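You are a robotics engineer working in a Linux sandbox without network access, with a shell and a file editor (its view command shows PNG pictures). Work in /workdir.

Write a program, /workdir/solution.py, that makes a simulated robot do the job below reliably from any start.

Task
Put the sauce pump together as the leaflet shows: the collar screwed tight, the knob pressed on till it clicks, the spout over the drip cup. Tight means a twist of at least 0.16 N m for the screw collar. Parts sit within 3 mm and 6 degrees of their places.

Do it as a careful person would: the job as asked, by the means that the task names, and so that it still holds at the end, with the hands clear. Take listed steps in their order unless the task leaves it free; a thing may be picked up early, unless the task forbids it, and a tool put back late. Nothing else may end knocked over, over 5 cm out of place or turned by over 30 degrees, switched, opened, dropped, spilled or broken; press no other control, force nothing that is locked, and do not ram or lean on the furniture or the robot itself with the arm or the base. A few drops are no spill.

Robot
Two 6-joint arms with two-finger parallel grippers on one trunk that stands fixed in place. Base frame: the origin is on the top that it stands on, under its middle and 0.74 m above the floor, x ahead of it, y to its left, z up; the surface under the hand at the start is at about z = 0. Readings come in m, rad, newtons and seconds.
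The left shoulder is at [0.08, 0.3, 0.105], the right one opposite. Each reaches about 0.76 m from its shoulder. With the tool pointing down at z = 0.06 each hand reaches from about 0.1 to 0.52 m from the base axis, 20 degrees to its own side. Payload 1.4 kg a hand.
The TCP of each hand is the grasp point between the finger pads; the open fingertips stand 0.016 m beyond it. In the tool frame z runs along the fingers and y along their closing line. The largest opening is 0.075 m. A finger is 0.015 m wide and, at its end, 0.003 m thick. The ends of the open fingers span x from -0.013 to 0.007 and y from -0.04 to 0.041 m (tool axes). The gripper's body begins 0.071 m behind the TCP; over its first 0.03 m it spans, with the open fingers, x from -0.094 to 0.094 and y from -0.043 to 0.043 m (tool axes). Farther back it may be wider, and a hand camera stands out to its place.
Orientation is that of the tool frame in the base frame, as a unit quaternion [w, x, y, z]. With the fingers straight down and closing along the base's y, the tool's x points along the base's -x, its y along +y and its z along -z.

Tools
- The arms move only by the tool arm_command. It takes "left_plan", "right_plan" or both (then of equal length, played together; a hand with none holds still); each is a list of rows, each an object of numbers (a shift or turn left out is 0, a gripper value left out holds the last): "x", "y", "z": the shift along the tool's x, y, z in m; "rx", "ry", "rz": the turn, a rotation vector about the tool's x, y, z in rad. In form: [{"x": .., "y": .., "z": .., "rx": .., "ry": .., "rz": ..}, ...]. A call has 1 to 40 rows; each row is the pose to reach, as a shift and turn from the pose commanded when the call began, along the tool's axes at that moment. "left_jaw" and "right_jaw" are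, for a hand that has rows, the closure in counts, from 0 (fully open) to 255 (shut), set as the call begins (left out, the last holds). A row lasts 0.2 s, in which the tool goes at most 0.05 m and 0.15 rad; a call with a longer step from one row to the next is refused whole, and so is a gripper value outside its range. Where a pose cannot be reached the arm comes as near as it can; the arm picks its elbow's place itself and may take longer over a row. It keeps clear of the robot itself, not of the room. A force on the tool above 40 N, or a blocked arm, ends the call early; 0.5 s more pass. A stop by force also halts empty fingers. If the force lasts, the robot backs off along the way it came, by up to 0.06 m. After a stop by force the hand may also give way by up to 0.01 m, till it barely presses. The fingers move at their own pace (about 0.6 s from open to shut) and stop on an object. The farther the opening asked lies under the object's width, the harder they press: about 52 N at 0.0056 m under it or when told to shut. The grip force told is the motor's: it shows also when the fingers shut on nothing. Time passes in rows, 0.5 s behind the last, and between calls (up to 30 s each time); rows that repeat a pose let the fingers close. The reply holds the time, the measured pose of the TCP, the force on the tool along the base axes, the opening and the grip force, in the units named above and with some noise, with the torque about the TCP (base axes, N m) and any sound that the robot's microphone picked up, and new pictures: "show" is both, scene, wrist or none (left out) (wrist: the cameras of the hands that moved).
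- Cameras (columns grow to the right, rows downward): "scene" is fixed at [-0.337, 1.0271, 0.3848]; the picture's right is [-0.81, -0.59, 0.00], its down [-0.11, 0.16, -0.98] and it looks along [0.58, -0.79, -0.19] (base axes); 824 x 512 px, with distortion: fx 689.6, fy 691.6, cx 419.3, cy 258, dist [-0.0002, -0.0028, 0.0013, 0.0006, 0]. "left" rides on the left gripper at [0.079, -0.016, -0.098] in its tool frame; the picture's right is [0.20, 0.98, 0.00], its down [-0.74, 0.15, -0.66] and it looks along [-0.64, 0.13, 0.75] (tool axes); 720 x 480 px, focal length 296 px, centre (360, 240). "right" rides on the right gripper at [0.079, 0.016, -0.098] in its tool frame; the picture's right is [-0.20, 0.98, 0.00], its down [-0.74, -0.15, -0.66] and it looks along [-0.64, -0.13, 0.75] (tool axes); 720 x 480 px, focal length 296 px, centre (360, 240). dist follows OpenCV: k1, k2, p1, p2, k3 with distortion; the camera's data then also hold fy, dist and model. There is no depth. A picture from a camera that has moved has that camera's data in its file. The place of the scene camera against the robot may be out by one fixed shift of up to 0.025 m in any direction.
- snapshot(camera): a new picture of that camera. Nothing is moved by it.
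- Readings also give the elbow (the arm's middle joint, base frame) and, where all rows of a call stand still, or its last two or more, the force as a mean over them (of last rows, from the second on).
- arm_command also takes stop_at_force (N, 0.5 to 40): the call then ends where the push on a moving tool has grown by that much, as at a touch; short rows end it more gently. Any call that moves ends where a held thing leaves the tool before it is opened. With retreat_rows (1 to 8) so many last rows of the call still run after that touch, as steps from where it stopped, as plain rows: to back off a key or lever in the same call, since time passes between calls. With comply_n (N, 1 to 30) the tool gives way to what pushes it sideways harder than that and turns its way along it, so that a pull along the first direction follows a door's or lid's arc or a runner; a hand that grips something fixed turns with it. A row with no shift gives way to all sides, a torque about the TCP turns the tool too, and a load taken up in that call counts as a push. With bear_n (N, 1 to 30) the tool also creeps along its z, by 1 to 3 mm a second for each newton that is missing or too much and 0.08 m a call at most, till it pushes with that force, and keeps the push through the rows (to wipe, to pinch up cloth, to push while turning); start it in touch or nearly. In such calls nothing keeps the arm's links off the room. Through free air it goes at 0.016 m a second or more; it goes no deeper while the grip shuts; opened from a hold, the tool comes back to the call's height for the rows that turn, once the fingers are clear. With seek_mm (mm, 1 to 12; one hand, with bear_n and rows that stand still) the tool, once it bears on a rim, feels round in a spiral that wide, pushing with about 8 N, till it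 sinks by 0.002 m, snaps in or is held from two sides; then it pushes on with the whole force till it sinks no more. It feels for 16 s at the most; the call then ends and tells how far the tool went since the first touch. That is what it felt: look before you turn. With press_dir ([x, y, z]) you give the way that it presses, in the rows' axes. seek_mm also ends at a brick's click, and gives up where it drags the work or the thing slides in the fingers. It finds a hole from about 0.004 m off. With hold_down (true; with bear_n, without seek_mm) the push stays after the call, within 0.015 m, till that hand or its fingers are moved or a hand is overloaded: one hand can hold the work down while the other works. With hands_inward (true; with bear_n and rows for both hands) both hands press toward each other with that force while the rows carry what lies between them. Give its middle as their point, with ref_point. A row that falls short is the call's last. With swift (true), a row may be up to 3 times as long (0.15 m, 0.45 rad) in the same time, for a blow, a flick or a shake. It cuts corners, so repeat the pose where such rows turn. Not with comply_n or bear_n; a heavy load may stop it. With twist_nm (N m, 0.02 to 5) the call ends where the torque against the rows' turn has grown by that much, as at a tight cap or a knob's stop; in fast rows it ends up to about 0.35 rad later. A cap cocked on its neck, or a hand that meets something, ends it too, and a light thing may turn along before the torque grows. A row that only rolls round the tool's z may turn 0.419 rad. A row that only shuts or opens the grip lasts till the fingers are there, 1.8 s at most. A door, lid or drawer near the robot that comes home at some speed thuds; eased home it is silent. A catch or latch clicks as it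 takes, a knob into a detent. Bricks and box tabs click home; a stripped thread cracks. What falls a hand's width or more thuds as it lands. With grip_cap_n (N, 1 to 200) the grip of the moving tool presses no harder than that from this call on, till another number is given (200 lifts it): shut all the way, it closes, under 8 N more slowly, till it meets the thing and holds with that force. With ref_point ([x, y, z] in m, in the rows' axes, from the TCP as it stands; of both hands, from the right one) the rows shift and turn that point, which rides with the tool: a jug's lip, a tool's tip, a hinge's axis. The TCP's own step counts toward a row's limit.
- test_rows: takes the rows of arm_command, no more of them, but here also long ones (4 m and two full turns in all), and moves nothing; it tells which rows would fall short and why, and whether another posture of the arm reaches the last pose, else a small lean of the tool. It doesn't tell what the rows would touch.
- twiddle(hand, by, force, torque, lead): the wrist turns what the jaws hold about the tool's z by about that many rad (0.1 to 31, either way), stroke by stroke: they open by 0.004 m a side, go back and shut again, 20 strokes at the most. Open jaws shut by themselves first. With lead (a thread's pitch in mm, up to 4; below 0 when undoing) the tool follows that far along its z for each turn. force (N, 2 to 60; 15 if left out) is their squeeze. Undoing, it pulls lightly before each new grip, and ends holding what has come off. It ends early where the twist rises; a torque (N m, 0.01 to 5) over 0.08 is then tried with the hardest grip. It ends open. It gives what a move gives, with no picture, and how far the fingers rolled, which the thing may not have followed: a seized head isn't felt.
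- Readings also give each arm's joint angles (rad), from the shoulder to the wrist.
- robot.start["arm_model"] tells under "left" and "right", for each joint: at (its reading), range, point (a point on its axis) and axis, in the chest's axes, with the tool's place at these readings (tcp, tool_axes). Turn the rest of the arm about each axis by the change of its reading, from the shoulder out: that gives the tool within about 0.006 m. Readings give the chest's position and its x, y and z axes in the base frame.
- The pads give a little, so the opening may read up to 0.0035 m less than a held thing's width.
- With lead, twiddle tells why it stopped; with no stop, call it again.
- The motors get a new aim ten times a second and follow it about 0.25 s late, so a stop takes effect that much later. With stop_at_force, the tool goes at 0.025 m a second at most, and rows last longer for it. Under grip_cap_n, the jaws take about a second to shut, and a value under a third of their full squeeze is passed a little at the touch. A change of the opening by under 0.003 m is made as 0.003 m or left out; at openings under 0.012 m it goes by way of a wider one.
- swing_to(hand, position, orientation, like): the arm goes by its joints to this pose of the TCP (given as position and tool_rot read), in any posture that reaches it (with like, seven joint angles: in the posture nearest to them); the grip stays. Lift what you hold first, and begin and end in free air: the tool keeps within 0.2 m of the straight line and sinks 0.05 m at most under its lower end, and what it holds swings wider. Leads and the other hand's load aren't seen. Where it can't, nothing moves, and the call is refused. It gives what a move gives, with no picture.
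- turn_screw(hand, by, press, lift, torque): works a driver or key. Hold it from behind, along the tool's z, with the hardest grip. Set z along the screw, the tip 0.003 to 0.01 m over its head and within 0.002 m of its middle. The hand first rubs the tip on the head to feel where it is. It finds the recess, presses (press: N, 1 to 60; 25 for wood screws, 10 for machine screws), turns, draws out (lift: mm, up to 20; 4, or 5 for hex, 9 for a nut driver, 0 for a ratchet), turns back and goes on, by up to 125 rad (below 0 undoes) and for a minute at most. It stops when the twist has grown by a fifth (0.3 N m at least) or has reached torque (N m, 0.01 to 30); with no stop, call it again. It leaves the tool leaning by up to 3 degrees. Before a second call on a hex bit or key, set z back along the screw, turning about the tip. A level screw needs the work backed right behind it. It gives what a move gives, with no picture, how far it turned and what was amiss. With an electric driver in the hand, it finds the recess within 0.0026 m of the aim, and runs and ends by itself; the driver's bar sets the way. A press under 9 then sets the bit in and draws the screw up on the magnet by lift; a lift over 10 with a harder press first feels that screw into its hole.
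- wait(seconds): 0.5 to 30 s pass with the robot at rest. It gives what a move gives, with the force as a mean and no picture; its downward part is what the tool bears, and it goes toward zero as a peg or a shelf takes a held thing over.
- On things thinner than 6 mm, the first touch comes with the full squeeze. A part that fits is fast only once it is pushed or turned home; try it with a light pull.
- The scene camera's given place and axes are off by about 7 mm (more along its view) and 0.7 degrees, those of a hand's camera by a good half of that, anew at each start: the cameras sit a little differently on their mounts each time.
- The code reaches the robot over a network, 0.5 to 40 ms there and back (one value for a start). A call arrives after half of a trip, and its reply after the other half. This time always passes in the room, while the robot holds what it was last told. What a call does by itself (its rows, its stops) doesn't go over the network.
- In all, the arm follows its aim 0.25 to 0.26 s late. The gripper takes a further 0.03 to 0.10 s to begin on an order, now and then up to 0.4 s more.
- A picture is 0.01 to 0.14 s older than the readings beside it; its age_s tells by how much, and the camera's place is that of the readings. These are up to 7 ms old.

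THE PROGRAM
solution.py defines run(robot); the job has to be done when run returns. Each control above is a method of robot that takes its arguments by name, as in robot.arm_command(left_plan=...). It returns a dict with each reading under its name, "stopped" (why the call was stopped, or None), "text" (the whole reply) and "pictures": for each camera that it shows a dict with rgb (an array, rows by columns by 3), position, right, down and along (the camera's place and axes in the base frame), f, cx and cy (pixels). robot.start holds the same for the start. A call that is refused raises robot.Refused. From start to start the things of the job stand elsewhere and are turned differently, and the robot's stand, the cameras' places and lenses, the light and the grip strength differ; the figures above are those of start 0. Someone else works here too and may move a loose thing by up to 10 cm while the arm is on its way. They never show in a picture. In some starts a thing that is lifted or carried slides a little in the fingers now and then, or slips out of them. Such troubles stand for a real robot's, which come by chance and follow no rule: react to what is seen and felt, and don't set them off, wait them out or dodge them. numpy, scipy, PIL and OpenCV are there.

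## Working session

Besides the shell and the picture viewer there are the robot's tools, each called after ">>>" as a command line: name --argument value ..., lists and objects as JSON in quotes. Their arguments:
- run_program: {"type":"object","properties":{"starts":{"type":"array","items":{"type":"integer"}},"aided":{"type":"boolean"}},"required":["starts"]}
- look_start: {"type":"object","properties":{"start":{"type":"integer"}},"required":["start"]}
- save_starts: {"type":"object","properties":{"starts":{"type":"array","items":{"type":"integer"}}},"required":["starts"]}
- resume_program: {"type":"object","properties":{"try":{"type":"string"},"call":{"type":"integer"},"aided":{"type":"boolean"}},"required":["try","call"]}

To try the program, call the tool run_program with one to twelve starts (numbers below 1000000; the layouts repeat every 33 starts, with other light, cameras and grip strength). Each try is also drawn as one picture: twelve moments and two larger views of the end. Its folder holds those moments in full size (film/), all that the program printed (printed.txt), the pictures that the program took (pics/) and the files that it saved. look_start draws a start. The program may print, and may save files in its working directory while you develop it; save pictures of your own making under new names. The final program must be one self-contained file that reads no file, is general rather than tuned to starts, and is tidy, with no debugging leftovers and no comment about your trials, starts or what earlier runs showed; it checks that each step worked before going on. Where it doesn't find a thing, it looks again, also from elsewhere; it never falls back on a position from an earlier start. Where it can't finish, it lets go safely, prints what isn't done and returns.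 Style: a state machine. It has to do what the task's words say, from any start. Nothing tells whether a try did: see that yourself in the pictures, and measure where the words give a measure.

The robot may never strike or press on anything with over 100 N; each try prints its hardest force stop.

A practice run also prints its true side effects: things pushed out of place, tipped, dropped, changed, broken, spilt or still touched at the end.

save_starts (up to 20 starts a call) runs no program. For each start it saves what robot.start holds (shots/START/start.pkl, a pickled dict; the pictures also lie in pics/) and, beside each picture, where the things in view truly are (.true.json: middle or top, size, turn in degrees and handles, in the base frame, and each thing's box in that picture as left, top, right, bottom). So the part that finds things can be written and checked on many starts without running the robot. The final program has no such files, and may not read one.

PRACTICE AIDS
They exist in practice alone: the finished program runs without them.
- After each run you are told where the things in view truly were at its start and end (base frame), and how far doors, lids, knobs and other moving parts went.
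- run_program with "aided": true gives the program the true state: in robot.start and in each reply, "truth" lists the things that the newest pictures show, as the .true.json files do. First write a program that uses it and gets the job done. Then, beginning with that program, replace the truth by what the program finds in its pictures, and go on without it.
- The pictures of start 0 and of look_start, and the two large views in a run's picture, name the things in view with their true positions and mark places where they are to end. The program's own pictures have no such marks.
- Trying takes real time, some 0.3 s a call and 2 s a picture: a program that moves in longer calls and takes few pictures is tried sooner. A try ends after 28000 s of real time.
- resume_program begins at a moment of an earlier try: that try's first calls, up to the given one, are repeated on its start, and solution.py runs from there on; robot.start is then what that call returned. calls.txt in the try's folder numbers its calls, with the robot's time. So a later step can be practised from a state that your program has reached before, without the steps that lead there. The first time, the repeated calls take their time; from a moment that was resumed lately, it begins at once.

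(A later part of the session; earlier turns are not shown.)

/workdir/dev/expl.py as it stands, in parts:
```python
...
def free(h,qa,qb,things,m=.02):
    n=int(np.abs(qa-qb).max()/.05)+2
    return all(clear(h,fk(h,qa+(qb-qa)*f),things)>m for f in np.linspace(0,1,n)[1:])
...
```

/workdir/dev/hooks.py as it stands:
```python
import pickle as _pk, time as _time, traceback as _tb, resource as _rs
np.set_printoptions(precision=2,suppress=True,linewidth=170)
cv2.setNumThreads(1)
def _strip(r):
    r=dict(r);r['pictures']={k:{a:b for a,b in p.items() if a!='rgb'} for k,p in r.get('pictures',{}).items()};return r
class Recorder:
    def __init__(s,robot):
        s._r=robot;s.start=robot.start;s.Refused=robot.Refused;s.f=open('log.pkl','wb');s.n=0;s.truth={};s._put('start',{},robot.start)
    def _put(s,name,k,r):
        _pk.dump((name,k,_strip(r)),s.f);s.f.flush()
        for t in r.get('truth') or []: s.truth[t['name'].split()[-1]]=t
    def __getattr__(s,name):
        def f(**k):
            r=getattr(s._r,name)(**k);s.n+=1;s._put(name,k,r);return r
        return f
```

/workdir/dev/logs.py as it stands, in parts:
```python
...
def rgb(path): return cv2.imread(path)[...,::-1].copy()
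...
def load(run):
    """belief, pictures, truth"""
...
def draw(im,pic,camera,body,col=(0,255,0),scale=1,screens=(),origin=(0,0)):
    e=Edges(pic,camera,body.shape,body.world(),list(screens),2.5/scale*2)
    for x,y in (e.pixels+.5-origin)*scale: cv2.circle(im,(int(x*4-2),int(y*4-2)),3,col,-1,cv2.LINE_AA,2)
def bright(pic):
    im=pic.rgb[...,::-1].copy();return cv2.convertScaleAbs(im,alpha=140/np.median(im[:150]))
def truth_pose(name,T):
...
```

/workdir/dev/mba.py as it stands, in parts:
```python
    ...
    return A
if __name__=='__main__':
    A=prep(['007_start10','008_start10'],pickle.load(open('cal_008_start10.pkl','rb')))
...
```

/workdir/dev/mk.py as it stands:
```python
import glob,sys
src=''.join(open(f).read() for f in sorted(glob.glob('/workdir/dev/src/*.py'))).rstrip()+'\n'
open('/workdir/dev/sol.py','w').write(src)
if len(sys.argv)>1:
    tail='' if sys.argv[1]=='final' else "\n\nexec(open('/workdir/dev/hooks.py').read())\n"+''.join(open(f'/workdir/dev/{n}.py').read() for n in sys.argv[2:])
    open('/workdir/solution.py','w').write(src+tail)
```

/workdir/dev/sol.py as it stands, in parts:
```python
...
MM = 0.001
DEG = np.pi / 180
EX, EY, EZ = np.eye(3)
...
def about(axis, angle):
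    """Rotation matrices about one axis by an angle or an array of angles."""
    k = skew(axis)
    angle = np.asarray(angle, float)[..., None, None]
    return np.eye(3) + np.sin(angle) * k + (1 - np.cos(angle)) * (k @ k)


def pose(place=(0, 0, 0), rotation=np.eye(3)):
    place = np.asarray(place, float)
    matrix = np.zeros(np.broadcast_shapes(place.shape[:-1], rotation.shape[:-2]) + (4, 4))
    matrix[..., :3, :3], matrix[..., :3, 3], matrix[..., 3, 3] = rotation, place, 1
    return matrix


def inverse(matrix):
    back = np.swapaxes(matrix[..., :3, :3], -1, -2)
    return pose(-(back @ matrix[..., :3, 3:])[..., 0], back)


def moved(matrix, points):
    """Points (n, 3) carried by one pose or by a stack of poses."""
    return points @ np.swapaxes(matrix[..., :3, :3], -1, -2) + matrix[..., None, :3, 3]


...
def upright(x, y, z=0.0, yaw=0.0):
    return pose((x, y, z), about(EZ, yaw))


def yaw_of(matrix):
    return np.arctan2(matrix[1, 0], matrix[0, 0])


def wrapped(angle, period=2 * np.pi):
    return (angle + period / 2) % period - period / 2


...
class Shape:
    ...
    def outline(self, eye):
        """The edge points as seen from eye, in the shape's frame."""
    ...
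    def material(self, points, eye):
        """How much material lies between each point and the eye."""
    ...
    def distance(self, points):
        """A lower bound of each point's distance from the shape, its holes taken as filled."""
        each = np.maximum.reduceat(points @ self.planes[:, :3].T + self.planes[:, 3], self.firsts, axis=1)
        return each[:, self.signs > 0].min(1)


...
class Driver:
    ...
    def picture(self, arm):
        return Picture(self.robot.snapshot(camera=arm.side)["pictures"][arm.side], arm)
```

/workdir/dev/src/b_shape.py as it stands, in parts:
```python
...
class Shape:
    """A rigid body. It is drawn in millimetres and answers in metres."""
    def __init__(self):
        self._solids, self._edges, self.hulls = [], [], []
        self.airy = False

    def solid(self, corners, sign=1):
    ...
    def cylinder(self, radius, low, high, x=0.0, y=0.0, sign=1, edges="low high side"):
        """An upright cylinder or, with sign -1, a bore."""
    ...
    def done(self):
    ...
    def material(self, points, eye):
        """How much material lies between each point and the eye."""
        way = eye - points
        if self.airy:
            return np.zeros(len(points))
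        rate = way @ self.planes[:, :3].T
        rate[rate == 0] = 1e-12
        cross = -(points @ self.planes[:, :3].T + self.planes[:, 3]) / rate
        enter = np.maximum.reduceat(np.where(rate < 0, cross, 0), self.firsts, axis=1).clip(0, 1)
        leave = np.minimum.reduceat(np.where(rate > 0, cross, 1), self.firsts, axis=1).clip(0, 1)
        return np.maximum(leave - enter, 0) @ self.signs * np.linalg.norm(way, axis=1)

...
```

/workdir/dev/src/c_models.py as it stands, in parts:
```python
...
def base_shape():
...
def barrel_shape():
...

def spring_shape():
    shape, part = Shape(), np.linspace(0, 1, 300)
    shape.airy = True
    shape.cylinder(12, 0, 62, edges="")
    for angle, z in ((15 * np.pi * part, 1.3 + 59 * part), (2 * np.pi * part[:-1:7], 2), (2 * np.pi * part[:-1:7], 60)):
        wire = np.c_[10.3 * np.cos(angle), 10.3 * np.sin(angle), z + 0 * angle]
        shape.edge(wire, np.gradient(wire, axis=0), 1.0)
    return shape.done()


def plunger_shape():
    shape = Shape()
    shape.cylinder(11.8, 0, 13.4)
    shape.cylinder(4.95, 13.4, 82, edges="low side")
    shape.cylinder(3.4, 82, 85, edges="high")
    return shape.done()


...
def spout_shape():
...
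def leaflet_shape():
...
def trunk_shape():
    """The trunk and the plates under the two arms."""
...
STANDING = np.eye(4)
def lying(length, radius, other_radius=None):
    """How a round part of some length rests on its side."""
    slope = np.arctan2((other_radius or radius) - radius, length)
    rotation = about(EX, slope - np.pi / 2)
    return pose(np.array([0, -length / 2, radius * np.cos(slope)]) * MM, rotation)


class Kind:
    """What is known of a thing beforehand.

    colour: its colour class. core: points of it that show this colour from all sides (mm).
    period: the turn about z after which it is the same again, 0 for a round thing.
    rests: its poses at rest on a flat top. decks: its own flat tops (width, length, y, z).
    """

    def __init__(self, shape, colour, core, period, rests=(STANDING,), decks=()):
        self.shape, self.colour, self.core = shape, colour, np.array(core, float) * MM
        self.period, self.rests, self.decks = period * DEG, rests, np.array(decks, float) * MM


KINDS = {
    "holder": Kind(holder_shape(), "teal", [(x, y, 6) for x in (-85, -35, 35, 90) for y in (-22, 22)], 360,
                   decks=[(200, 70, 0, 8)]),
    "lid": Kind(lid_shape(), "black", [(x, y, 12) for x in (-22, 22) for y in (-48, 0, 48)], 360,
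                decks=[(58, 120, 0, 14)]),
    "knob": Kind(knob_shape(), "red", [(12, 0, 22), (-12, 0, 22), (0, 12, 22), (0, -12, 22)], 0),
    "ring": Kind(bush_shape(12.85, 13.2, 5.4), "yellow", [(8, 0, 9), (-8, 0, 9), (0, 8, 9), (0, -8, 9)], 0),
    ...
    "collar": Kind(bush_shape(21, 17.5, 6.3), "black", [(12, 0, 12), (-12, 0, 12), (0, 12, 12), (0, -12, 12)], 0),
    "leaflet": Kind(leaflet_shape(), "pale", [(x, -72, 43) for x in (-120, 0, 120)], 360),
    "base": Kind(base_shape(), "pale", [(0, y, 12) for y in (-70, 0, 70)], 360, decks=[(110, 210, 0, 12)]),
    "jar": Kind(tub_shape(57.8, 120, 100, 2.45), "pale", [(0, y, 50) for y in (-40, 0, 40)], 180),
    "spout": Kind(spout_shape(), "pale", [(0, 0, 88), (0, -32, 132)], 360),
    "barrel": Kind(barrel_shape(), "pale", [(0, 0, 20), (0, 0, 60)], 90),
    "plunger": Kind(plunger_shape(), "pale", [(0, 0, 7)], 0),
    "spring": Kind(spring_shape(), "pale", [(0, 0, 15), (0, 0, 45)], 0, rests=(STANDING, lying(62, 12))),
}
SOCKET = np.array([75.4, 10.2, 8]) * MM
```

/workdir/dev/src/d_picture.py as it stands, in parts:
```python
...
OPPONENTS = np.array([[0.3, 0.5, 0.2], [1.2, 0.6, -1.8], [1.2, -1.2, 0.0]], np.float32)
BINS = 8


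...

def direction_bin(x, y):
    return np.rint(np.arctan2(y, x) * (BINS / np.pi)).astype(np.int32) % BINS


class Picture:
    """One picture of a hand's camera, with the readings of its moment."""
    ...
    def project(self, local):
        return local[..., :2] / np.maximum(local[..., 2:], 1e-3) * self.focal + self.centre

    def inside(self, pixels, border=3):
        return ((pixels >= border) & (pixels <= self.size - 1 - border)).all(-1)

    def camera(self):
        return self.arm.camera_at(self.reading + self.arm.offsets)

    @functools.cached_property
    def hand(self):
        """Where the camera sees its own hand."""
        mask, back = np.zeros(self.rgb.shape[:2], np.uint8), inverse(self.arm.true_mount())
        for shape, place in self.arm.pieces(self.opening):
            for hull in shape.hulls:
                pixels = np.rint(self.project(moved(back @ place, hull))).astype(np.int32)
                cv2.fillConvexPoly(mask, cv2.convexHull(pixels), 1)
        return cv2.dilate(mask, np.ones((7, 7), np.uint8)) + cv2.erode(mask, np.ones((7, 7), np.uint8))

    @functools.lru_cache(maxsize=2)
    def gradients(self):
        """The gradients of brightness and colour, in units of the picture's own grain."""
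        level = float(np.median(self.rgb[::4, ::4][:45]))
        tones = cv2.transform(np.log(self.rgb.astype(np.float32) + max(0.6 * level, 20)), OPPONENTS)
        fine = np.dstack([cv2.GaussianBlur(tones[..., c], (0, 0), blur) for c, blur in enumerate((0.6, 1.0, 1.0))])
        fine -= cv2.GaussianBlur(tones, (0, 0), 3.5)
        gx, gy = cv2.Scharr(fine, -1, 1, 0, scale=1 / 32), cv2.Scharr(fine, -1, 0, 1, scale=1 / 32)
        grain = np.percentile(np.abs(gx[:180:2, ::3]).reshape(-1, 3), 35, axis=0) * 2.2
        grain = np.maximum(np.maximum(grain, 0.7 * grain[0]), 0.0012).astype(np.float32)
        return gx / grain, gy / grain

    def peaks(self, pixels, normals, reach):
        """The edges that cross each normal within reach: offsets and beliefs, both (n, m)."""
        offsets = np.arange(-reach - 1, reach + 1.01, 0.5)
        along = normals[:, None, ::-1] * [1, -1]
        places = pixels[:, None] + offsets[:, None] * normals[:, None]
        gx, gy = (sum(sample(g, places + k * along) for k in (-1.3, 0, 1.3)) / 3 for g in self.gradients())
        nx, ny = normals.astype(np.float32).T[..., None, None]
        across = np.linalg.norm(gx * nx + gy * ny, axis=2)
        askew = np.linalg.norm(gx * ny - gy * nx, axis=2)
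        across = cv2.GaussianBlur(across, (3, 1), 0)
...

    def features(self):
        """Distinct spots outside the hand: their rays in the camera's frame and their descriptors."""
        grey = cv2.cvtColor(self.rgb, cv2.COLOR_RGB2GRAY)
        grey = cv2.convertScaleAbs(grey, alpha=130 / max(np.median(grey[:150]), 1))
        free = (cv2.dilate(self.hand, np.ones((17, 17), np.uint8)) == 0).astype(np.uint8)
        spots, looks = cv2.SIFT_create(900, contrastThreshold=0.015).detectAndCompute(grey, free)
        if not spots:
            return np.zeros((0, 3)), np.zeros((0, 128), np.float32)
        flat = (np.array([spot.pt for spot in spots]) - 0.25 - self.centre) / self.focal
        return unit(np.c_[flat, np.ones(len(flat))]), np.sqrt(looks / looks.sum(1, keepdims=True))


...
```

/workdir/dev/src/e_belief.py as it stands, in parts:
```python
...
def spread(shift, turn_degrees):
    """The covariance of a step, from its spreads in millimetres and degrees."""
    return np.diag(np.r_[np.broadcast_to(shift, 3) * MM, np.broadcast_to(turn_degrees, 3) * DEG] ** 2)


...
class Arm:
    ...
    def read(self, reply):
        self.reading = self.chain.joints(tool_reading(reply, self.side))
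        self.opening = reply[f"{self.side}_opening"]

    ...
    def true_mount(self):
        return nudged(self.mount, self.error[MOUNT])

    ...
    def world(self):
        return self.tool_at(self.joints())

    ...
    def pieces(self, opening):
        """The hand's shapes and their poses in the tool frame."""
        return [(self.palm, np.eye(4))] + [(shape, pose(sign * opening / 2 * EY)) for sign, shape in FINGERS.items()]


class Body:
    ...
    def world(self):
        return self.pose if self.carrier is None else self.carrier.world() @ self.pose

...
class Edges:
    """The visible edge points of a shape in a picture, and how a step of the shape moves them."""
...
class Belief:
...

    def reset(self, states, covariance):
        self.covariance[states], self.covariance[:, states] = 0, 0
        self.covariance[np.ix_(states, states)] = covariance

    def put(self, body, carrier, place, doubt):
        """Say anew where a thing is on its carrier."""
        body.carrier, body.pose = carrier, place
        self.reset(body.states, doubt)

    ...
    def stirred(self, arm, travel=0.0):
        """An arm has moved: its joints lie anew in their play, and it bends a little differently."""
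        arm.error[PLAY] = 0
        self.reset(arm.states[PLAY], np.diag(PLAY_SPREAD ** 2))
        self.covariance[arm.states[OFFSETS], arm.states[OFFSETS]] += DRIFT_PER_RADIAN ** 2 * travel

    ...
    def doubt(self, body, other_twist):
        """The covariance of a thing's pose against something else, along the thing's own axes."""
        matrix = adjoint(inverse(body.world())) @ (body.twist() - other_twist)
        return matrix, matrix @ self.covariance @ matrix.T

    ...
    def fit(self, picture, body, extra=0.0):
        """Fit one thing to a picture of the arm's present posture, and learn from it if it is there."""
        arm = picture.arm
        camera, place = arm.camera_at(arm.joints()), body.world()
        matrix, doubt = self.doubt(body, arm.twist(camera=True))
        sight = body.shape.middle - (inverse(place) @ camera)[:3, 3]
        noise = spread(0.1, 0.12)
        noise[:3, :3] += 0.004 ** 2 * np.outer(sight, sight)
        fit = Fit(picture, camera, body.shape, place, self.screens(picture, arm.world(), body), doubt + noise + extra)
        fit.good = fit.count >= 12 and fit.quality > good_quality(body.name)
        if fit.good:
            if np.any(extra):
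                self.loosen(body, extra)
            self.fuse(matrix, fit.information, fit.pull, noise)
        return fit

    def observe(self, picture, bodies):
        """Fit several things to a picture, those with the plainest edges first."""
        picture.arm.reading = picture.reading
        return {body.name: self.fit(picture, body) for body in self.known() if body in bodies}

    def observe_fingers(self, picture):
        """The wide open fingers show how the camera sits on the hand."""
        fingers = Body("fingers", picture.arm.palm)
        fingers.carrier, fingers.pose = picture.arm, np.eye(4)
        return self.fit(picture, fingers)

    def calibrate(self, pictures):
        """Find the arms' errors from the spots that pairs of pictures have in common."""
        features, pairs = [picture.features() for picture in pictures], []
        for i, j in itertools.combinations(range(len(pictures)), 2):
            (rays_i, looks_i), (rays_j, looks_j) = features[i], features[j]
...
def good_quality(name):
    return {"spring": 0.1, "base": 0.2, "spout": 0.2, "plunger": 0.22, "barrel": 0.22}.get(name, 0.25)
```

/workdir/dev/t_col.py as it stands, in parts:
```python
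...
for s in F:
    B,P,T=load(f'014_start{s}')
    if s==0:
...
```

```bash
cd /workdir/dev; python - <<'EOF'
p='src/d_picture.py';s=open(p).read()
a=s.index('    @functools.cached_property\n    def chamfer');b=s.index('    def features')
s=s[:a]+'''    @functools.cached_property
    def edge_pixels(self):
        """The pixels that lie on edges, and the edges' directions there."""
        gx, gy = self.gradients()
        cos = cv2.GaussianBlur((gx ** 2 - gy ** 2).sum(2), (0, 0), 0.8)
        sin = cv2.GaussianBlur(2 * (gx * gy).sum(2), (0, 0), 0.8)
        size, angle = np.sqrt(np.hypot(cos, sin)) * 50, np.arctan2(sin, cos) / 2
        dx, dy = (np.clip(size * f(angle), -3e4, 3e4).astype(np.int16) for f in (np.cos, np.sin))
        edges = cv2.Canny(dx, dy, 110, 190, L2gradient=True) * (self.hand == 0)
        _, labels, stats, _ = cv2.connectedComponentsWithStats(edges)
        rows, columns = np.nonzero((edges > 0) & (stats[labels, cv2.CC_STAT_AREA] >= 6))
        return np.c_[columns, rows], np.c_[-np.sin(angle[rows, columns]), np.cos(angle[rows, columns])]

    @functools.cached_property
    def colours(self):
        """Each pixel's number in COLOURS, judged against the picture's light parts."""
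        logs = np.log(cv2.blur(self.rgb, (3, 3)).astype(np.float32) + 6)
        tones = cv2.transform(logs, np.float32([[0.3, 0.5, 0.2], [1, -1, 0], [0, 1, -1]]))
        some = tones[::6, ::6][self.hand[::6, ::6] == 0]
        light, red, yellow = cv2.split(tones - np.median(some[some[:, 0] >= np.percentile(some[:, 0], 40)], axis=0))
        tests = [red > 0.5, yellow > 0.7, (red < -0.13) & (light > -1.3), light < -0.95, light < -0.17]
        return np.select(tests, range(len(tests)), len(tests)).astype(np.uint8)

'''+s[b:]
s=s.replace("BINS = 8\n",'COLOURS = ("red", "yellow", "teal", "black", "grey", "pale")\n')
s=s.replace('''def direction_bin(x, y):
    return np.rint(np.arctan2(y, x) * (BINS / np.pi)).astype(np.int32) % BINS


''','')
s=s.replace('''        mask, back = np.zeros(self.rgb.shape[:2], np.uint8), inverse(self.arm.true_mount())
        for shape, place in self.arm.pieces(self.opening):
            for hull in shape.hulls:
                pixels = np.rint(self.project(moved(back @ place, hull))).astype(np.int32)
                cv2.fillConvexPoly(mask, cv2.convexHull(pixels), 1)
        return''','''        mask = self.cover(self.arm.true_mount(), self.arm.pieces(self.opening))
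        return''')
s=s.replace('''    @functools.cached_property
    def hand(self):''','''    def cover(self, camera, placed_shapes):
        """The pixels that some shapes take up."""
        mask = np.zeros(self.rgb.shape[:2], np.uint8)
        for shape, place in placed_shapes:
            for hull in shape.hulls:
                local = moved(inverse(camera) @ place, hull)
                if (local[:, 2] > 0.01).any():
                    pixels = self.project(np.maximum(local, [-9, -9, 0.01]))
                    cv2.fillConvexPoly(mask, cv2.convexHull(np.rint(pixels).astype(np.int32)), 1)
        return mask

    @functools.cached_property
    def hand(self):''')
open(p,'w').write(s)
p='src/c_models.py';s=open(p).read()
s=s.replace('''    "holder": Kind(''','''    "leaflet": Kind(leaflet_shape(), "pale", [(x, -72, 43) for x in (-120, 0, 120)], 360),
    "holder": Kind(''')
s=s.replace('''    "leaflet": Kind(leaflet_shape(), "pale", [(x, -72, 43) for x in (-120, 0, 120)], 360),
    "base": Kind(base_shape(), "pale",''','''    "base": Kind(base_shape(), "grey",''')
s=s.replace('spout_shape(), "pale"','spout_shape(), "grey"').replace('barrel_shape(), "pale"','barrel_shape(), "grey"').replace('spring_shape(), "pale", [(0, 0, 15), (0, 0, 45)]','spring_shape(), "wiry", [(0, 0, z) for z in (8, 23, 39, 54)]')
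s=s.replace('plunger_shape(), "pale"','plunger_shape(), "grey"').replace('[(0, 0, 7)], 0)','[(0, 0, 7), (0, 0, 40), (0, 0, 70)], 0)')
open(p,'w').write(s)
p='src/e_belief.py';s=open(p).read()
s=s.replace('''    def reset(self, states''','''    def saved(self):
        return (self.covariance.copy(), [arm.error.copy() for arm in self.arms.values()],
                [(body.carrier, body.pose) for body in self.bodies.values()])

    def restore(self, saved):
        self.covariance = saved[0].copy()
        for arm, error in zip(self.arms.values(), saved[1]):
            arm.error[:] = error
        for body, (carrier, place) in zip(self.bodies.values(), saved[2]):
            body.carrier, body.pose = carrier, place

    def reset(self, states''')
a=s.index('    def observe(self');b=s.index('    def observe_fingers')
s=s[:a]+'''    def observe(self, picture, bodies):
        """Fit several things to a picture of the arm's present posture."""
        return {body.name: self.fit(picture, body) for body in bodies}

    def review(self, picture, bodies):
        """Fit things to a picture that was taken earlier, from another posture."""
        arm, reading = picture.arm, picture.arm.reading
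        self.stirred(arm, 0.05)
        arm.reading = picture.reading
        fits = self.observe(picture, bodies)
        arm.reading = reading
        self.stirred(arm)
        return fits

'''+s[b:]
open(p,'w').write(s)
EOF
cat > src/f_search.py <<'EOF'
# ---------------------------------------------------------------------------
# Search: pictures vote, on level sheets over the table, for edges and colours.
# ---------------------------------------------------------------------------

CELL = 3 * MM
LEVEL = 4 * MM
BINS = 8
FARTHEST = 0.68
TRUNK = trunk_shape()


def direction_bin(ways):
    return np.rint(np.arctan2(ways[..., 1], ways[..., 0]) * (BINS / np.pi)).astype(int) % BINS


def resting_doubt(place, shift=4.0, yaw=4.0):
    """How well a thing that rests on a flat top is known, along its own axes."""
    back = np.kron(np.eye(2), place[:3, :3].T)
    return back @ spread([shift, shift, 0.3], [0.2, 0.2, yaw]) @ back.T


@functools.lru_cache(maxsize=None)
def template(kind, rest_number):
    """The level edges of a thing at rest that show from above: points, directions and weights."""
    shape, rest = kind.shape, kind.rests[rest_number]
    if shape.airy:
        return np.zeros((0, 3)), np.zeros((0, 3)), np.zeros(0)
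    eyes = moved(inverse(rest), np.array([(np.cos(a), np.sin(a), 1.3) for a in np.arange(8) * np.pi / 4 + 0.2]))
    weights = np.mean([shape.material(shape.outline(eye), eye) < shape.slacks for eye in eyes], axis=0)
    points, ways = moved(rest, shape.outline(eyes.mean(0))), shape.tangents @ rest[:3, :3].T
    keep = np.flatnonzero((np.abs(ways[:, 2]) < 0.2) & (weights > 0.3) & (points[:, 2] < 0.18))
    keep = keep[::len(keep) // 90 + 1]
    return points[keep], ways[keep], weights[keep] / weights[keep].sum()


class View:
    """A picture without the things that are known to be in it."""

    def __init__(self, picture, placed_shapes):
        self.picture, self.camera = picture, picture.camera()
        self.free = (picture.hand == 0).astype(np.uint8)
        self.blot(placed_shapes)

    def blot(self, placed_shapes):
        for shape, place in placed_shapes:
            if shape is KINDS["holder"].shape:
                mask = np.zeros_like(self.free)
                columns, rows = Edges(self.picture, self.camera, shape, place, []).pixels.astype(int).T
                mask[rows, columns] = 1
            else:
                mask = self.picture.cover(self.camera, [(shape, place)])
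            self.free[cv2.dilate(mask, np.ones((7, 7), np.uint8)) > 0] = 0

    def edges(self):
        pixels, ways = self.picture.edge_pixels
        keep = self.free[pixels[:, 1], pixels[:, 0]] > 0
        return pixels[keep], ways[keep]

    def showing(self, colour):
        if colour == "wiry":
            mask, (columns, rows) = np.zeros(self.free.shape, np.float32), self.edges()[0].T
            mask[rows, columns] = 1
            return np.clip(cv2.GaussianBlur(mask, (0, 0), 4.5) * 7 - 0.5, 0, 1)
        return np.float32(self.picture.colours == COLOURS.index(colour))

    def sees(self, points):
        """How large and how whole some points are in the picture."""
        local = moved(inverse(self.camera), points)
        pixels = self.picture.project(local)
        inside = (local[:, 2] > 0.05) & self.picture.inside(pixels)
        columns, rows = pixels[inside].astype(int).T
        return (self.picture.hand[rows, columns] == 0).sum() / len(points) / np.linalg.norm(local, axis=1).mean()


class Sheets:
    """A rectangle of the table, cut into cells."""

    def __init__(self, views, low, high):
        self.views, self.low = views, np.array(low)
        self.size = tuple(int(count) for count in np.ceil((np.array(high) - low) / CELL))
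        self.x, self.y = np.meshgrid(*(np.float32(low[k] + CELL * np.arange(self.size[k])) for k in (0, 1)))

    def homography(self, view, z):
        """From cells at height z to pixels."""
        lens = np.array([[view.picture.focal, 0, view.picture.centre[0]],
                         [0, view.picture.focal, view.picture.centre[1]], [0, 0, 1]])
        cells = np.array([[CELL, 0, self.low[0]], [0, CELL, self.low[1]], [0, 0, z], [0, 0, 1]])
        return lens @ inverse(view.camera)[:3] @ cells

    def warped(self, view, z, image):
        return cv2.warpPerspective(image, self.homography(view, z), self.size,
                                   flags=cv2.INTER_NEAREST | cv2.WARP_INVERSE_MAP)

    def seen(self, view, z):
        x, y, height = np.float32(view.camera[:3, 3] - z * EZ)
        ahead = np.float32(view.camera[:3, 2])
        near = (self.x - x) ** 2 + (self.y - y) ** 2 < min(FARTHEST ** 2 - height ** 2, (3 * max(height, 0)) ** 2)
        return self.warped(view, z, view.free) * (near & ((self.x - x) * ahead[0] + (self.y - y) * ahead[1]
                                                          > height * ahead[2]))

    def colour_votes(self, z, images):
        votes, count = np.zeros((2, *self.x.shape), np.float32)
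        for view, image in zip(self.views, images):
            seen = self.seen(view, z)
            votes += self.warped(view, z, image) * seen
            count += seen
        return votes / (count + 0.7)

    def edge_votes(self, z):
        """For each direction, how much more often than by chance an edge runs through each cell."""
        votes, count = np.zeros((BINS, *self.x.shape), np.uint8), np.zeros(self.x.shape, np.float32)
        for view in self.views:
            seen, (pixels, ways) = self.seen(view, z), view.edges()
            count += seen
            back = np.linalg.inv(self.homography(view, z))
            here, onward = (np.c_[p, np.ones(len(p))] @ back.T for p in (pixels, pixels + ways))
            cells, ways = here[:, :2] / here[:, 2:], onward[:, :2] / onward[:, 2:] - here[:, :2] / here[:, 2:]
            keep = (here[:, 2] > 0) & ((cells >= 0) & (cells <= np.array(self.size) - 1)).all(1)
            (columns, rows), marks = np.rint(cells[keep]).astype(int).T, np.zeros_like(votes)
            for aside in (-0.13, 0.13):
                marks[direction_bin(ways[keep] @ about(EZ, aside)[:2, :2]), rows, columns] = 1
            votes += cv2.dilate(marks.reshape(-1, self.size[0]), np.ones((3, 3), np.uint8)).reshape(votes.shape) * seen
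        votes = votes / (count + np.float32(0.7))
        chance = cv2.blur(votes.mean(0), (9, 9))
        return np.array([cv2.GaussianBlur(sheet - chance, (0, 0), 0.8) for sheet in votes])

    def guesses(self, kind, rest_number, floor, count):
        """The most likely poses of a thing on a top of some height, with their scores."""
        rest = kind.rests[rest_number]
        (points, ways, weights), core = template(kind, rest_number), moved(rest, kind.core)
        period = kind.period if rest is STANDING else 2 * np.pi
        turns = about(EZ, np.linspace(0, period, int(period * kind.shape.reach / (2 * CELL)) + 1, endpoint=False)
                      ) if period else np.eye(3)[None]
        turns = turns[::len(turns) // 100 + 1]
        border = int(kind.shape.reach / CELL) + 25
        terms, images = [], [view.showing(kind.colour) for view in self.views]
        for level in np.unique(np.rint(points[:, 2] / LEVEL)):
            some = np.rint(points[:, 2] / LEVEL) == level
            terms.append((self.edge_votes(floor + points[some, 2].mean()), points[some], ways[some], weights[some]))
        for z in np.unique(core[:, 2].round(4)):
            some, share = core[:, 2].round(4) == z, 0.25 if kind.colour in ("grey", "pale") else 0.8
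            votes = cv2.GaussianBlur(self.colour_votes(floor + z, images), (0, 0), 1.2)
            terms.append((votes[None], core[some], core[some], np.full(some.sum(), share / len(core))))
        terms = [(np.pad(np.int8(votes * 100), ((0, 0), (border, border), (border, border))), *others)
                 for votes, *others in terms]
        best, best_turn = np.full(self.x.shape, -1, np.float32), np.zeros(self.x.shape, np.uint8)
        for number, rotation in enumerate(turns):
            score = np.zeros(self.x.shape, np.float32)
            for votes, spots, directions, shares in terms:
                cells = np.rint((spots @ rotation.T)[:, :2] / CELL).astype(int) + border
                for (i, j), k, share in zip(cells, direction_bin(directions @ rotation.T) % len(votes), shares):
                    score += votes[k, j:j + self.size[1], i:i + self.size[0]] * np.float32(share / 100)
            best_turn[score > best] = number
            best = np.maximum(best, score)
        rows, columns = np.nonzero((best == cv2.dilate(best, np.ones((9, 9), np.uint8))) & (best > 0.1))
        order = np.argsort(-best[rows, columns])[:count]
        return [(best[j, i], pose((self.x[j, i], self.y[j, i], floor), turns[best_turn[j, i]]) @ rest)
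                for j, i in zip(rows[order], columns[order])]


class Search:
    """Finds things in a set of pictures and tells the belief."""

    def __init__(self, belief, pictures):
        self.belief = belief
        known = [(body.shape, body.world()) for body in belief.known()]
        self.views = [View(picture, known) for picture in pictures]

    def floor_at(self, point):
        """The known thing whose flat top lies under a point, if any, and that top's height."""
        for body in self.belief.known():
            x, y, _ = moved(inverse(body.world()), point[None])[0]
            for width, length, middle, z in body.kind.decks:
                if abs(x) < width / 2 and abs(y - middle) < length / 2:
                    return body, body.world()[2, 3] + z
        return None, 0.0

    def guesses(self, body, low, high):
        """Poses worth a closer look, each with its carrier and its doubt."""
        holder, found = self.belief.bodies["holder"], []
        if body.name == "spout" and holder.known():
            yield [(holder, upright(*SOCKET, yaw), spread([1.5, 1.5, 1], [2.5, 2.5, 9]))
                   for yaw in np.arange(0, 360, 18) * DEG]
        areas = [(None, 0.0, low, high)]
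        for other in self.belief.known():
            if len(other.kind.decks) and body.shape.reach < 0.06:
                corners = moved(other.world(), other.shape.hulls[0])[:, :2]
                if (corners.max(0) > low).all() and (corners.min(0) < high).all():
                    areas.append((other, other.world()[2, 3] + other.kind.decks[0, 3],
                                  corners.min(0) - 0.04, corners.max(0) + 0.04))
        for (under, floor, *corners), number in itertools.product(areas, range(len(body.kind.rests))):
            for score, place in Sheets(self.views, *corners).guesses(body.kind, number, floor, 8):
                middle = moved(place, body.shape.middle[None])
                if self.floor_at(middle[0])[0] is under and TRUNK.distance(middle)[0] > 0.005:
                    found.append((score, place))
        found = sorted(found, key=lambda each: -each[0])[:5]
        spins = np.arange(0, 360, 90 if body.shape.airy else 180 if body.kind.period > 4 else 360) * DEG
        yield [(None, place, resting_doubt(place) + spread(0, [0, 0, 30 if body.shape.airy else 0]))
               for score, first in found if score > 0.6 * found[0][0]
               for place in first @ pose(rotation=about(EZ, spins))]

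    def merit(self, body, views):
        """How well a thing fits the pictures that show it best; the belief learns from them."""
        points = moved(body.world(), body.shape.points[::len(body.shape.points) // 20])
        sights = np.array([view.sees(points) for view in self.views])
        chosen = [self.views[k] for k in np.argsort(-sights)[:views] if sights[k] > 0.4 * sights.max() > 0]
        fits = [self.belief.review(view.picture, [body])[body.name] for view in chosen]
        return sum(fit.count * fit.quality for fit in fits) / (sum(fit.count for fit in fits) + 10)

    def find(self, body, low=(-0.15, -0.8), high=(0.8, 0.8)):
        """Whether the thing is found between two corners on the table."""
        body.carrier = body.pose = None
        before = self.belief.saved()
        for guesses in self.guesses(body, np.array(low), np.array(high)):
            for views, kept in ((2, 3), (6, 1)):
                merits = []
                for guess in guesses:
                    self.belief.put(body, *guess)
                    merits.append(self.merit(body, views))
                    self.belief.restore(before)
                order = np.argsort(merits)[::-1][:kept]
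                guesses, merits = [guesses[k] for k in order], [merits[k] for k in order]
            self.last = merits
            if guesses and merits[0] > good_quality(body.name):
                self.belief.put(body, *guesses[0])
                self.merit(body, 8)
                for view in self.views:
                    view.camera = view.picture.camera()
                    view.blot([(body.shape, body.world())])
                return True
        return False


EOF
python mk.py; cat > t_search.py <<'EOF'
from logs import *
import resource
def err(n,b,T):
    p=truth_pose(n,T);w=b.world()
    if p is None: return np.r_[(moved(w,b.shape.middle[None])[0]-T[n]['centre'])*1e3,0]
    return np.r_[(w-p)[:3,3]*1e3,wrapped(yaw_of(w)-yaw_of(p),b.kind.period)/DEG if b.kind.period else 0]
if __name__=='__main__':
  for s in sys.argv[1:]:
    B,P,T=load(s if '_' in s else f'014_start{s}');B.calibrate(P);t0=time.time()
    S=Search(B,P);out=[]
    for n,b in B.bodies.items():
        t=time.time();ok=S.find(b)
        e=err(n,b,T) if ok else None
        out.append('%s %s%.0fs'%(n[:4],'%d'%(100*S.last[0]) if S.last else '-','%d'%0 and 0 or time.time()-t) if 0 else '%s q%s %.0fs%s'%(n[:4],'%d'%(100*S.last[0]) if S.last else '-',time.time()-t,' MISSING' if not ok else '' if np.abs(e).max()<4 else ' BAD%s'%e.round()))
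    print(s,'%.0fs'%(time.time()-t0),resource.getrusage(0).ru_maxrss//1024,'MB |',' | '.join(out),flush=True)
EOF
export OMP_NUM_THREADS=1; python t_search.py 0 1 > /tmp/a.txt 2>&1 & python t_search.py 22 25 > /tmp/b.txt 2>&1; wait; cat /tmp/a.txt /tmp/b.txt
```

```text
0 30s 271 MB | leaf q57 4s BAD[-376. -742.   -0.   91.] | hold q39 3s | lid q71 2s | knob q43 1s | ring q51 1s BAD[ 4. -4. -0.  0.] | ball q57 1s | cup q37 2s | coll q54 1s BAD[-0. -6. -0.  0.] | base q44 5s | jar q51 2s BAD[-2.  4.  0. -0.] | spou q40 2s | barr q45 2s | plun q59 1s | spri q16 4s
1 27s 298 MB | leaf q52 4s BAD[  4. -22.   0. 179.] | hold q34 2s BAD[-10.  -8.   0.  -0.] | lid q57 2s BAD[-3. -9. -1.  0.] | knob q39 1s BAD[ -4. -10.  -0.   0.] | ring q44 1s BAD[-9. -7. -0.  0.] | ball q26 1s BAD[-11.  -8.  -0.   0.] | cup q36 1s BAD[-4. -5.  0. -1.] | coll q59 1s BAD[-6. -8. -1.  0.] | base q39 5s BAD[-5. -9. -0. -1.] | jar q52 2s BAD[-3. -6.  0. -1.] | spou q33 2s BAD[-13. -10.  -3.   0.] | barr q43 2s BAD[-4. -6. -0.  6.] | plun q51 1s BAD[-9. -9.  0.  0.] | spri q7 3s MISSING
22 31s 305 MB | leaf q51 4s BAD[  3. 178.   0. 176.] | hold q34 3s BAD[-4.  6.  0.  1.] | lid q66 3s BAD[-4.  4. -1.  0.] | knob q33 1s | ring q52 1s | ball q53 1s | cup q47 1s | coll q67 1s | base q43 6s | jar q53 2s BAD[-3.  6. -0. -0.] | spou q34 2s | barr q48 2s | plun q51 2s | spri q7 3s MISSING
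25 28s 305 MB | leaf q43 4s BAD[ 18. 190.   0. 179.] | hold q36 2s | lid q54 3s BAD[-7.  1. -1.  0.] | knob q34 1s BAD[-4.  0. -0.  0.] | ring q44 1s BAD[-6. -2. -0.  0.] | ball q53 1s BAD[-5. -0.  4.  0.] | cup q37 1s BAD[-5. -0. -0. -1.] | coll q41 1s BAD[-6. -2. -0.  0.] | base q38 5s BAD[-5.  3. -0. -0.] | jar q39 2s BAD[-6.  4. -0.  0.] | spou q41 2s BAD[-5. -1. -1.  0.] | barr q38 2s BAD[-6.  4. -0.  0.] | plun q56 1s BAD[-4. -2. -0.  0.] | spri q5 3s MISSING
```

```bash
cd /workdir/dev; cat >> logs.py <<'EOF'
def fitted():
    return {**pickle.load(open('/workdir/dev/fit2_a.pkl','rb')),**pickle.load(open('/workdir/dev/fit2_b.pkl','rb'))}
def crop(pic,camera,body,size,scale,over=True,screens=()):
    c=pic.project(moved(inverse(camera)@body.world(),body.shape.middle[None]))[0];o=np.clip(c-size/2,0,pic.size-size).astype(int)
    im=cv2.resize(bright(pic)[o[1]:o[1]+size,o[0]:o[0]+size],None,fx=scale,fy=scale,interpolation=cv2.INTER_CUBIC)
    if over: draw(im,pic,camera,body,scale=scale,origin=o,screens=screens)
    return im
EOF
python - <<'EOF'
from logs import *
F=fitted();rows=[]
for s in (1,22,25,20):
    B,P,T=load(f'014_start{s}');b=B.bodies['spring'];t=T['spring'];print(t)
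    p=truth_pose('spring',T)
    b.pose=p if p is not None else upright(*t['centre'][:2],0,t['yaw']*DEG)@b.kind.rests[1]
    sc=[]
    for pic,c in zip(P,F[s]['cams']):
        v=View(pic,[]);v.camera=c;sc.append(v.sees(moved(b.pose,b.shape.points[::20])))
    row=[]
    for k in np.argsort(sc)[::-1][:2]:
        pic,c=P[k],F[s]['cams'][k]
        row+=[crop(pic,c,b,80,3,False)]
        cc=pic.project(moved(inverse(c)@b.world(),b.shape.middle[None]))[0];o=np.clip(cc-40,0,pic.size-80).astype(int)
        m=np.zeros((480,720,3),np.uint8);e=pic.edge_pixels[0];m[e[:,1],e[:,0]]=255
        row+=[cv2.resize(m[o[1]:o[1]+80,o[0]:o[0]+80],None,fx=3,fy=3,interpolation=0),crop(pic,c,b,80,3)]
    rows.append(np.hstack(row))
cv2.imwrite('/tmp/v/a.jpg',np.vstack(rows),[1,92])
EOF
```

```text
{'name': 'pump spring', 'centre': [0.158, -0.048, 0.031], 'size': [0.024, 0.024, 0.062], 'yaw': 2.0, 'tilt': 0, 'foot_top_z': [0.0, 0.062]}
{'name': 'pump spring', 'centre': [0.445, -0.36, 0.011], 'size': [0.024, 0.024, 0.062], 'yaw': -78.0, 'tilt': 90, 'foot_top_z': [-0.003, 0.026]}
{'name': 'pump spring', 'centre': [0.431, -0.032, 0.031], 'size': [0.024, 0.024, 0.062], 'yaw': 173.0, 'tilt': 0, 'foot_top_z': [0.0, 0.062]}
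{'name': 'pump spring', 'centre': [0.187, -0.206, 0.031], 'size': [0.024, 0.024, 0.062], 'yaw': -112.0, 'tilt': 0, 'foot_top_z': [0.0, 0.062]}
```

View /tmp/v/a.jpg

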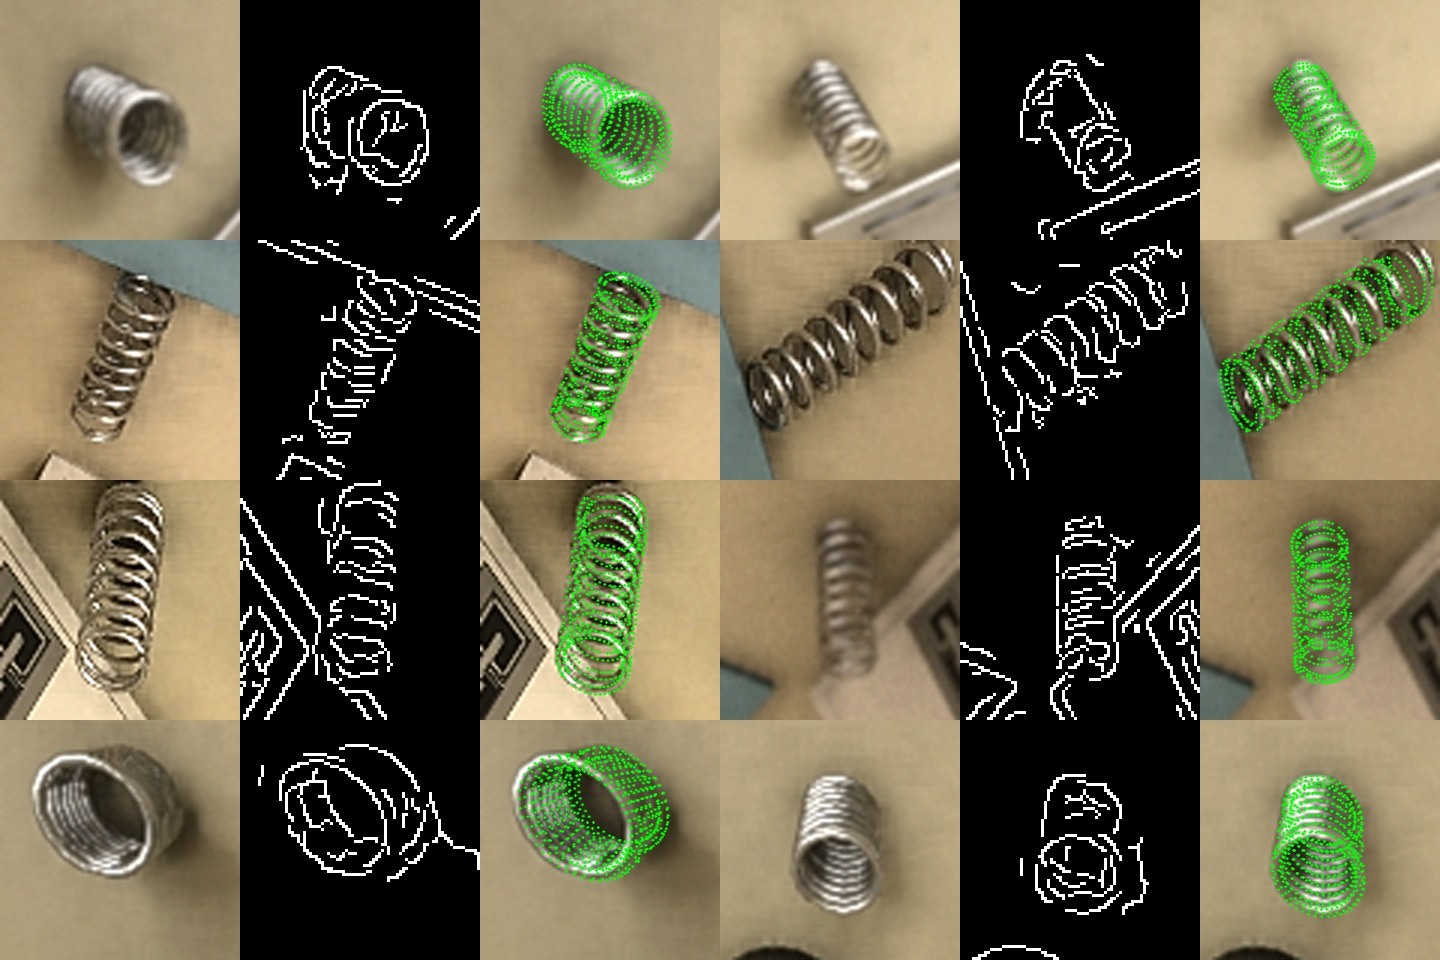

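```bash
cd /workdir/dev; python - <<'EOF'
from logs import *
F=fitted();ims=[]
for s in (1,22):
    B,P,T=load(f'014_start{s}');b=B.bodies['leaflet'];b.pose=F[s]['poses']['leaflet']
    sc=[]
    for pic,c in zip(P,F[s]['cams']):
        v=View(pic,[]);v.camera=c;sc.append(v.sees(moved(b.pose,b.shape.points[::20])))
    for k in np.argsort(sc)[::-1][[0,3]]:
        im=bright(P[k]);draw(im,P[k],F[s]['cams'][k],b);ims.append(im[:360])
cv2.imwrite('/tmp/v/a.jpg',np.vstack([np.hstack(ims[:2]),np.hstack(ims[2:])]),[1,90])
EOF
```

```text
(no output)
```

View /tmp/v/a.jpg

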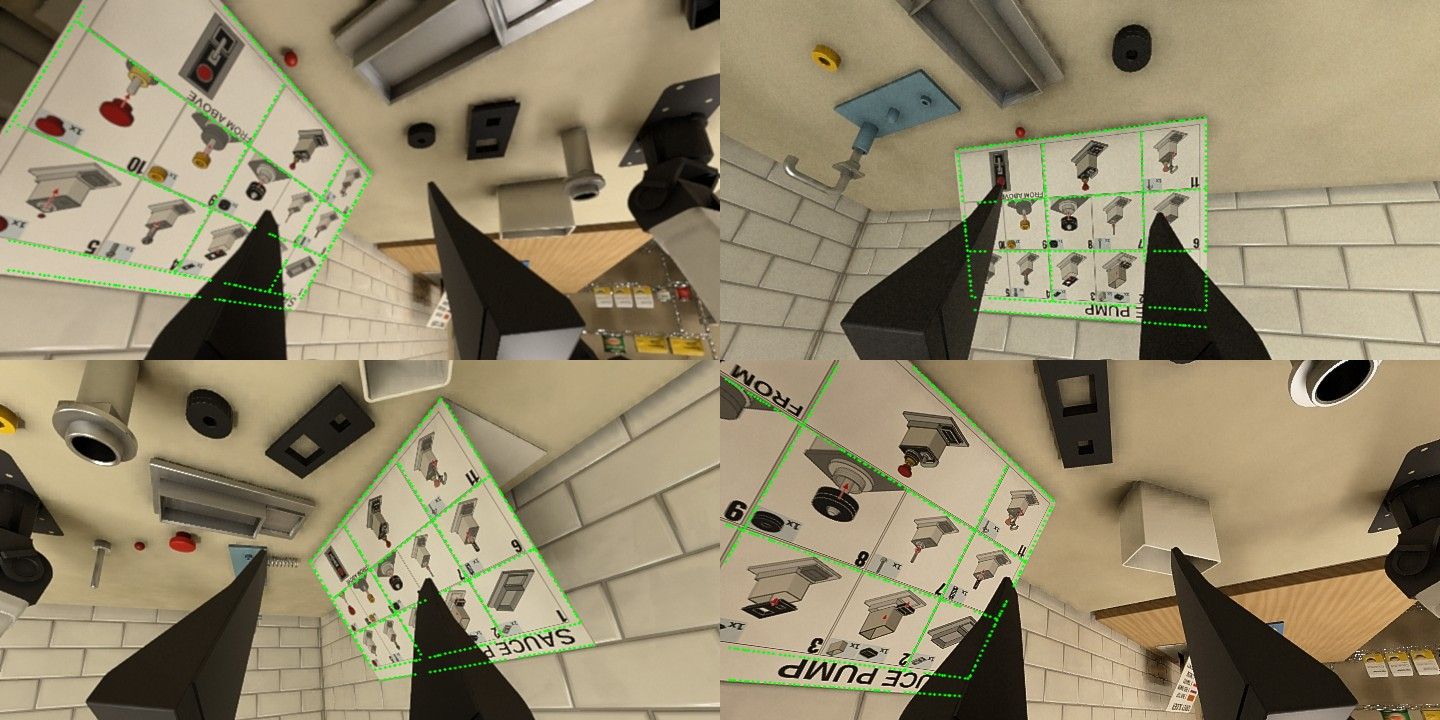

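```bash
cd /workdir/dev; python - <<'EOF'
p='src/c_models.py';s=open(p).read()
a=s.index('def spring_shape');b=s.index('def plunger_shape')
s=s[:a]+'''def spring_shape():
    shape = Shape()
    shape.cylinder(11.3, 0.7, 61.3)
    shape.cylinder(9.3, 0.7, 61.3, sign=-1, edges="low high")
    return shape.done()


'''+s[b:]
s=s.replace('''    "leaflet": Kind(leaflet_shape(), "pale", [(x, -72, 43) for x in (-120, 0, 120)], 360),
''','')
s=s.replace('''    "knob": Kind(''','''    "leaflet": Kind(leaflet_shape(), "busy", [(x, z * 0.577 - 97, z) for x in range(-175, 180, 25) for z in (45, 125)],
                    360, roughness=5.0),
    "knob": Kind(''').replace('"wiry"','"busy"').replace("lying(62, 12)","lying(62, 11.5)")
s=s.replace("rests=(STANDING,), decks=()):","rests=(STANDING,), decks=(), roughness=0.1):").replace("        self.period, self.rests, self.decks = period * DEG, rests, np.array(decks, float) * MM\n","        self.period, self.rests, self.decks = period * DEG, rests, np.array(decks, float) * MM\n        self.roughness = roughness\n")
s=s.replace('''its own flat tops (width, length, y, z).
''','''its own flat tops (width, length, y, z).
    roughness: how far off a fit of its shape may be (mm).
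''').replace("rests=(STANDING, lying(62, 11.5))),","rests=(STANDING, lying(62, 11.5)),\n                   roughness=0.4),")
open(p,'w').write(s)
p='src/b_shape.py';s=open(p).read()
s=s.replace("        self.airy = False\n","").replace("        if self.airy:\n            return np.zeros(len(points))\n","")
open(p,'w').write(s)
p='src/e_belief.py';s=open(p).read()
s=s.replace("        noise = spread(0.1, 0.12)\n","        roughness = body.kind.roughness if body.kind else 0.3\n        noise = spread(roughness, 0.1 + roughness / 4)\n").replace('"spring": 0.1,','"spring": 0.17,')
open(p,'w').write(s)
p='src/f_search.py';s=open(p).read()
s=s.replace("    if shape.airy:\n        return np.zeros((0, 3)), np.zeros((0, 3)), np.zeros(0)\n","")
s=s.replace('"wiry"','"busy"').replace("return np.clip(cv2.GaussianBlur(mask, (0, 0), 4.5) * 7 - 0.5, 0, 1)","return np.uint8(100 * np.clip(cv2.GaussianBlur(mask, (0, 0), 4.5) * 7 - 0.5, 0, 1))").replace("return np.float32(self.picture.colours == COLOURS.index(colour))","return np.uint8(self.picture.colours == COLOURS.index(colour)) * 100").replace("return votes / (count + 0.7)","return votes / (count + 0.7) / 100")
s=s.replace('''        spins = np.arange(0, 360, 90 if body.shape.airy else 180 if body.kind.period > 4 else 360) * DEG
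        yield [(None, place, resting_doubt(place) + spread(0, [0, 0, 30 if body.shape.airy else 0]))
               for score, first in found if score > 0.6 * found[0][0]
''','''        spins = np.array([0, np.pi] if len(body.kind.decks) else [0])
        yield [(None, place, resting_doubt(place)) for score, first in found if score > 0.6 * found[0][0]
''')
open(p,'w').write(s)
EOF
python mk.py; export OMP_NUM_THREADS=1; python t_search.py 0 1 5 8 11 > /tmp/a.txt 2>&1 & python t_search.py 22 25 20 14 28 > /tmp/b.txt 2>&1; wait; cat /tmp/a.txt /tmp/b.txt | sed 's/ [0-9]s//g'
```

```text
0 31s 261 MB | hold q39 | lid q70 BAD[ 1.  4. -0. -0.] | leaf q41 BAD[ 5. 10.  0.  1.] | knob q42 | ring q51 BAD[ 7. -0. -0.  0.] | ball q55 BAD[ 2.  6. -0.  0.] | cup q37 BAD[-2.  5.  0.  0.] | coll q55 | base q42 BAD[0. 5. 0. 0.] | jar q51 BAD[-3.  8.  0.  0.] | spou q42 | barr q45 BAD[ 0.  7. -0.  1.] | plun q59 | spri q37 BAD[ 432. -490.    0.    0.]
1 30s 300 MB | hold q41 | lid q55 | leaf q39 BAD[ 5. -1.  0. -0.] | knob q34 BAD[ 1. -4. -0.  0.] | ring q48 | ball q41 | cup q36 | coll q64 | base q39 | jar q52 | spou q40 | barr q43 BAD[-1.  2.  0.  7.] | plun q57 | spri q41
5 26s 302 MB | hold q44 | lid q56 | leaf q41 BAD[ 6. -3. -0. -1.] | knob q34 BAD[ 3. -7. -0.  0.] | ring q49 | ball q42 BAD[ 5. -6. -0.  0.] | cup q38 | coll q57 | base q43 | jar q45 | spou q38 BAD[ 1. -6. -0. -2.] | barr q36 BAD[ -1.   4.   0. -39.] | plun q54 | spri q50
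8 27s 312 MB | hold q46 | lid q62 | leaf q39 | knob q36 BAD[-0. -4. -0.  0.] | ring q58 BAD[ 2. -5. -0.  0.] | ball q54 BAD[ 0. -4. -0.  0.] | cup q46 | coll q60 | base q41 | jar q47 | spou q42 | barr q42 BAD[ 1.  2.  0. -9.] | plun q61 BAD[-1. -4.  0.  0.] | spri q43 BAD[-1. -6. -0.  0.]
11 27s 312 MB | hold q43 BAD[ 0. -4.  0.  0.] | lid q64 | leaf q38 BAD[ -97.  720.   -0. -175.] | knob q35 BAD[-0. -4. -0.  0.] | ring q46 | ball q48 | cup q35 BAD[-1.  4.  0.  0.] | coll q54 BAD[-2. -5. -0.  0.] | base q41 | jar q47 | spou q43 BAD[ 1. -4. -1. -0.] | barr q33 BAD[  3.   1.  -0. -24.] | plun q60 BAD[ 3. -4.  0.  0.] | spri q27 BAD[574. 869.  11.   0.]
22 30s 300 MB | hold q45 | lid q71 | leaf q20 MISSING | knob q40 | ring q53 | ball q59 | cup q47 | coll q69 | base q45 | jar q52 | spou q40 | barr q45 BAD[ 0.  1.  0. 25.] | plun q52 | spri q32 BAD[ 196. 1020.    0.    0.]
25 31s 300 MB | hold q41 | lid q59 | leaf q40 BAD[5. 0. 0. 1.] | knob q35 | ring q43 | ball q52 | cup q39 | coll q43 | base q38 | jar q39 BAD[3. 5. 0. 0.] | spou q42 BAD[ 1. -4.  1. -0.] | barr q38 BAD[ 3.  4. -0. -0.] | plun q59 | spri q35 BAD[-291.  784.   11.    0.]
20 27s 300 MB | hold q42 | lid q70 | leaf q42 BAD[ 6. -3. -0. -0.] | knob q39 BAD[ 1. -4. -0.  0.] | ring q52 | ball q58 | cup q42 BAD[-0.  5.  0.  0.] | coll q62 | base q47 | jar q45 | spou q42 | barr q45 | plun q65 | spri q30 BAD[207. 910.  11.   0.]
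14 26s 322 MB | hold q43 | lid q71 | leaf q43 BAD[ 4.  8. -0.  1.] | knob q43 | ring q61 | ball q61 BAD[0. 1. 4. 0.] | cup q34 | coll q71 | base q45 | jar q49 | spou q47 | barr q48 BAD[-1.  4.  0. -6.] | plun q55 | spri q47
28 31s 322 MB | hold q38 | lid q54 | leaf q23 MISSING | knob q25 | ring q41 BAD[ 3. -5. -0.  0.] | ball q33 | cup q38 | coll q47 | base q36 | jar q42 | spou q37 | barr q37 BAD[ -2.   5.   0. -41.] | plun q57 | spri q30 BAD[ -77. 1076.   12.    0.]
```

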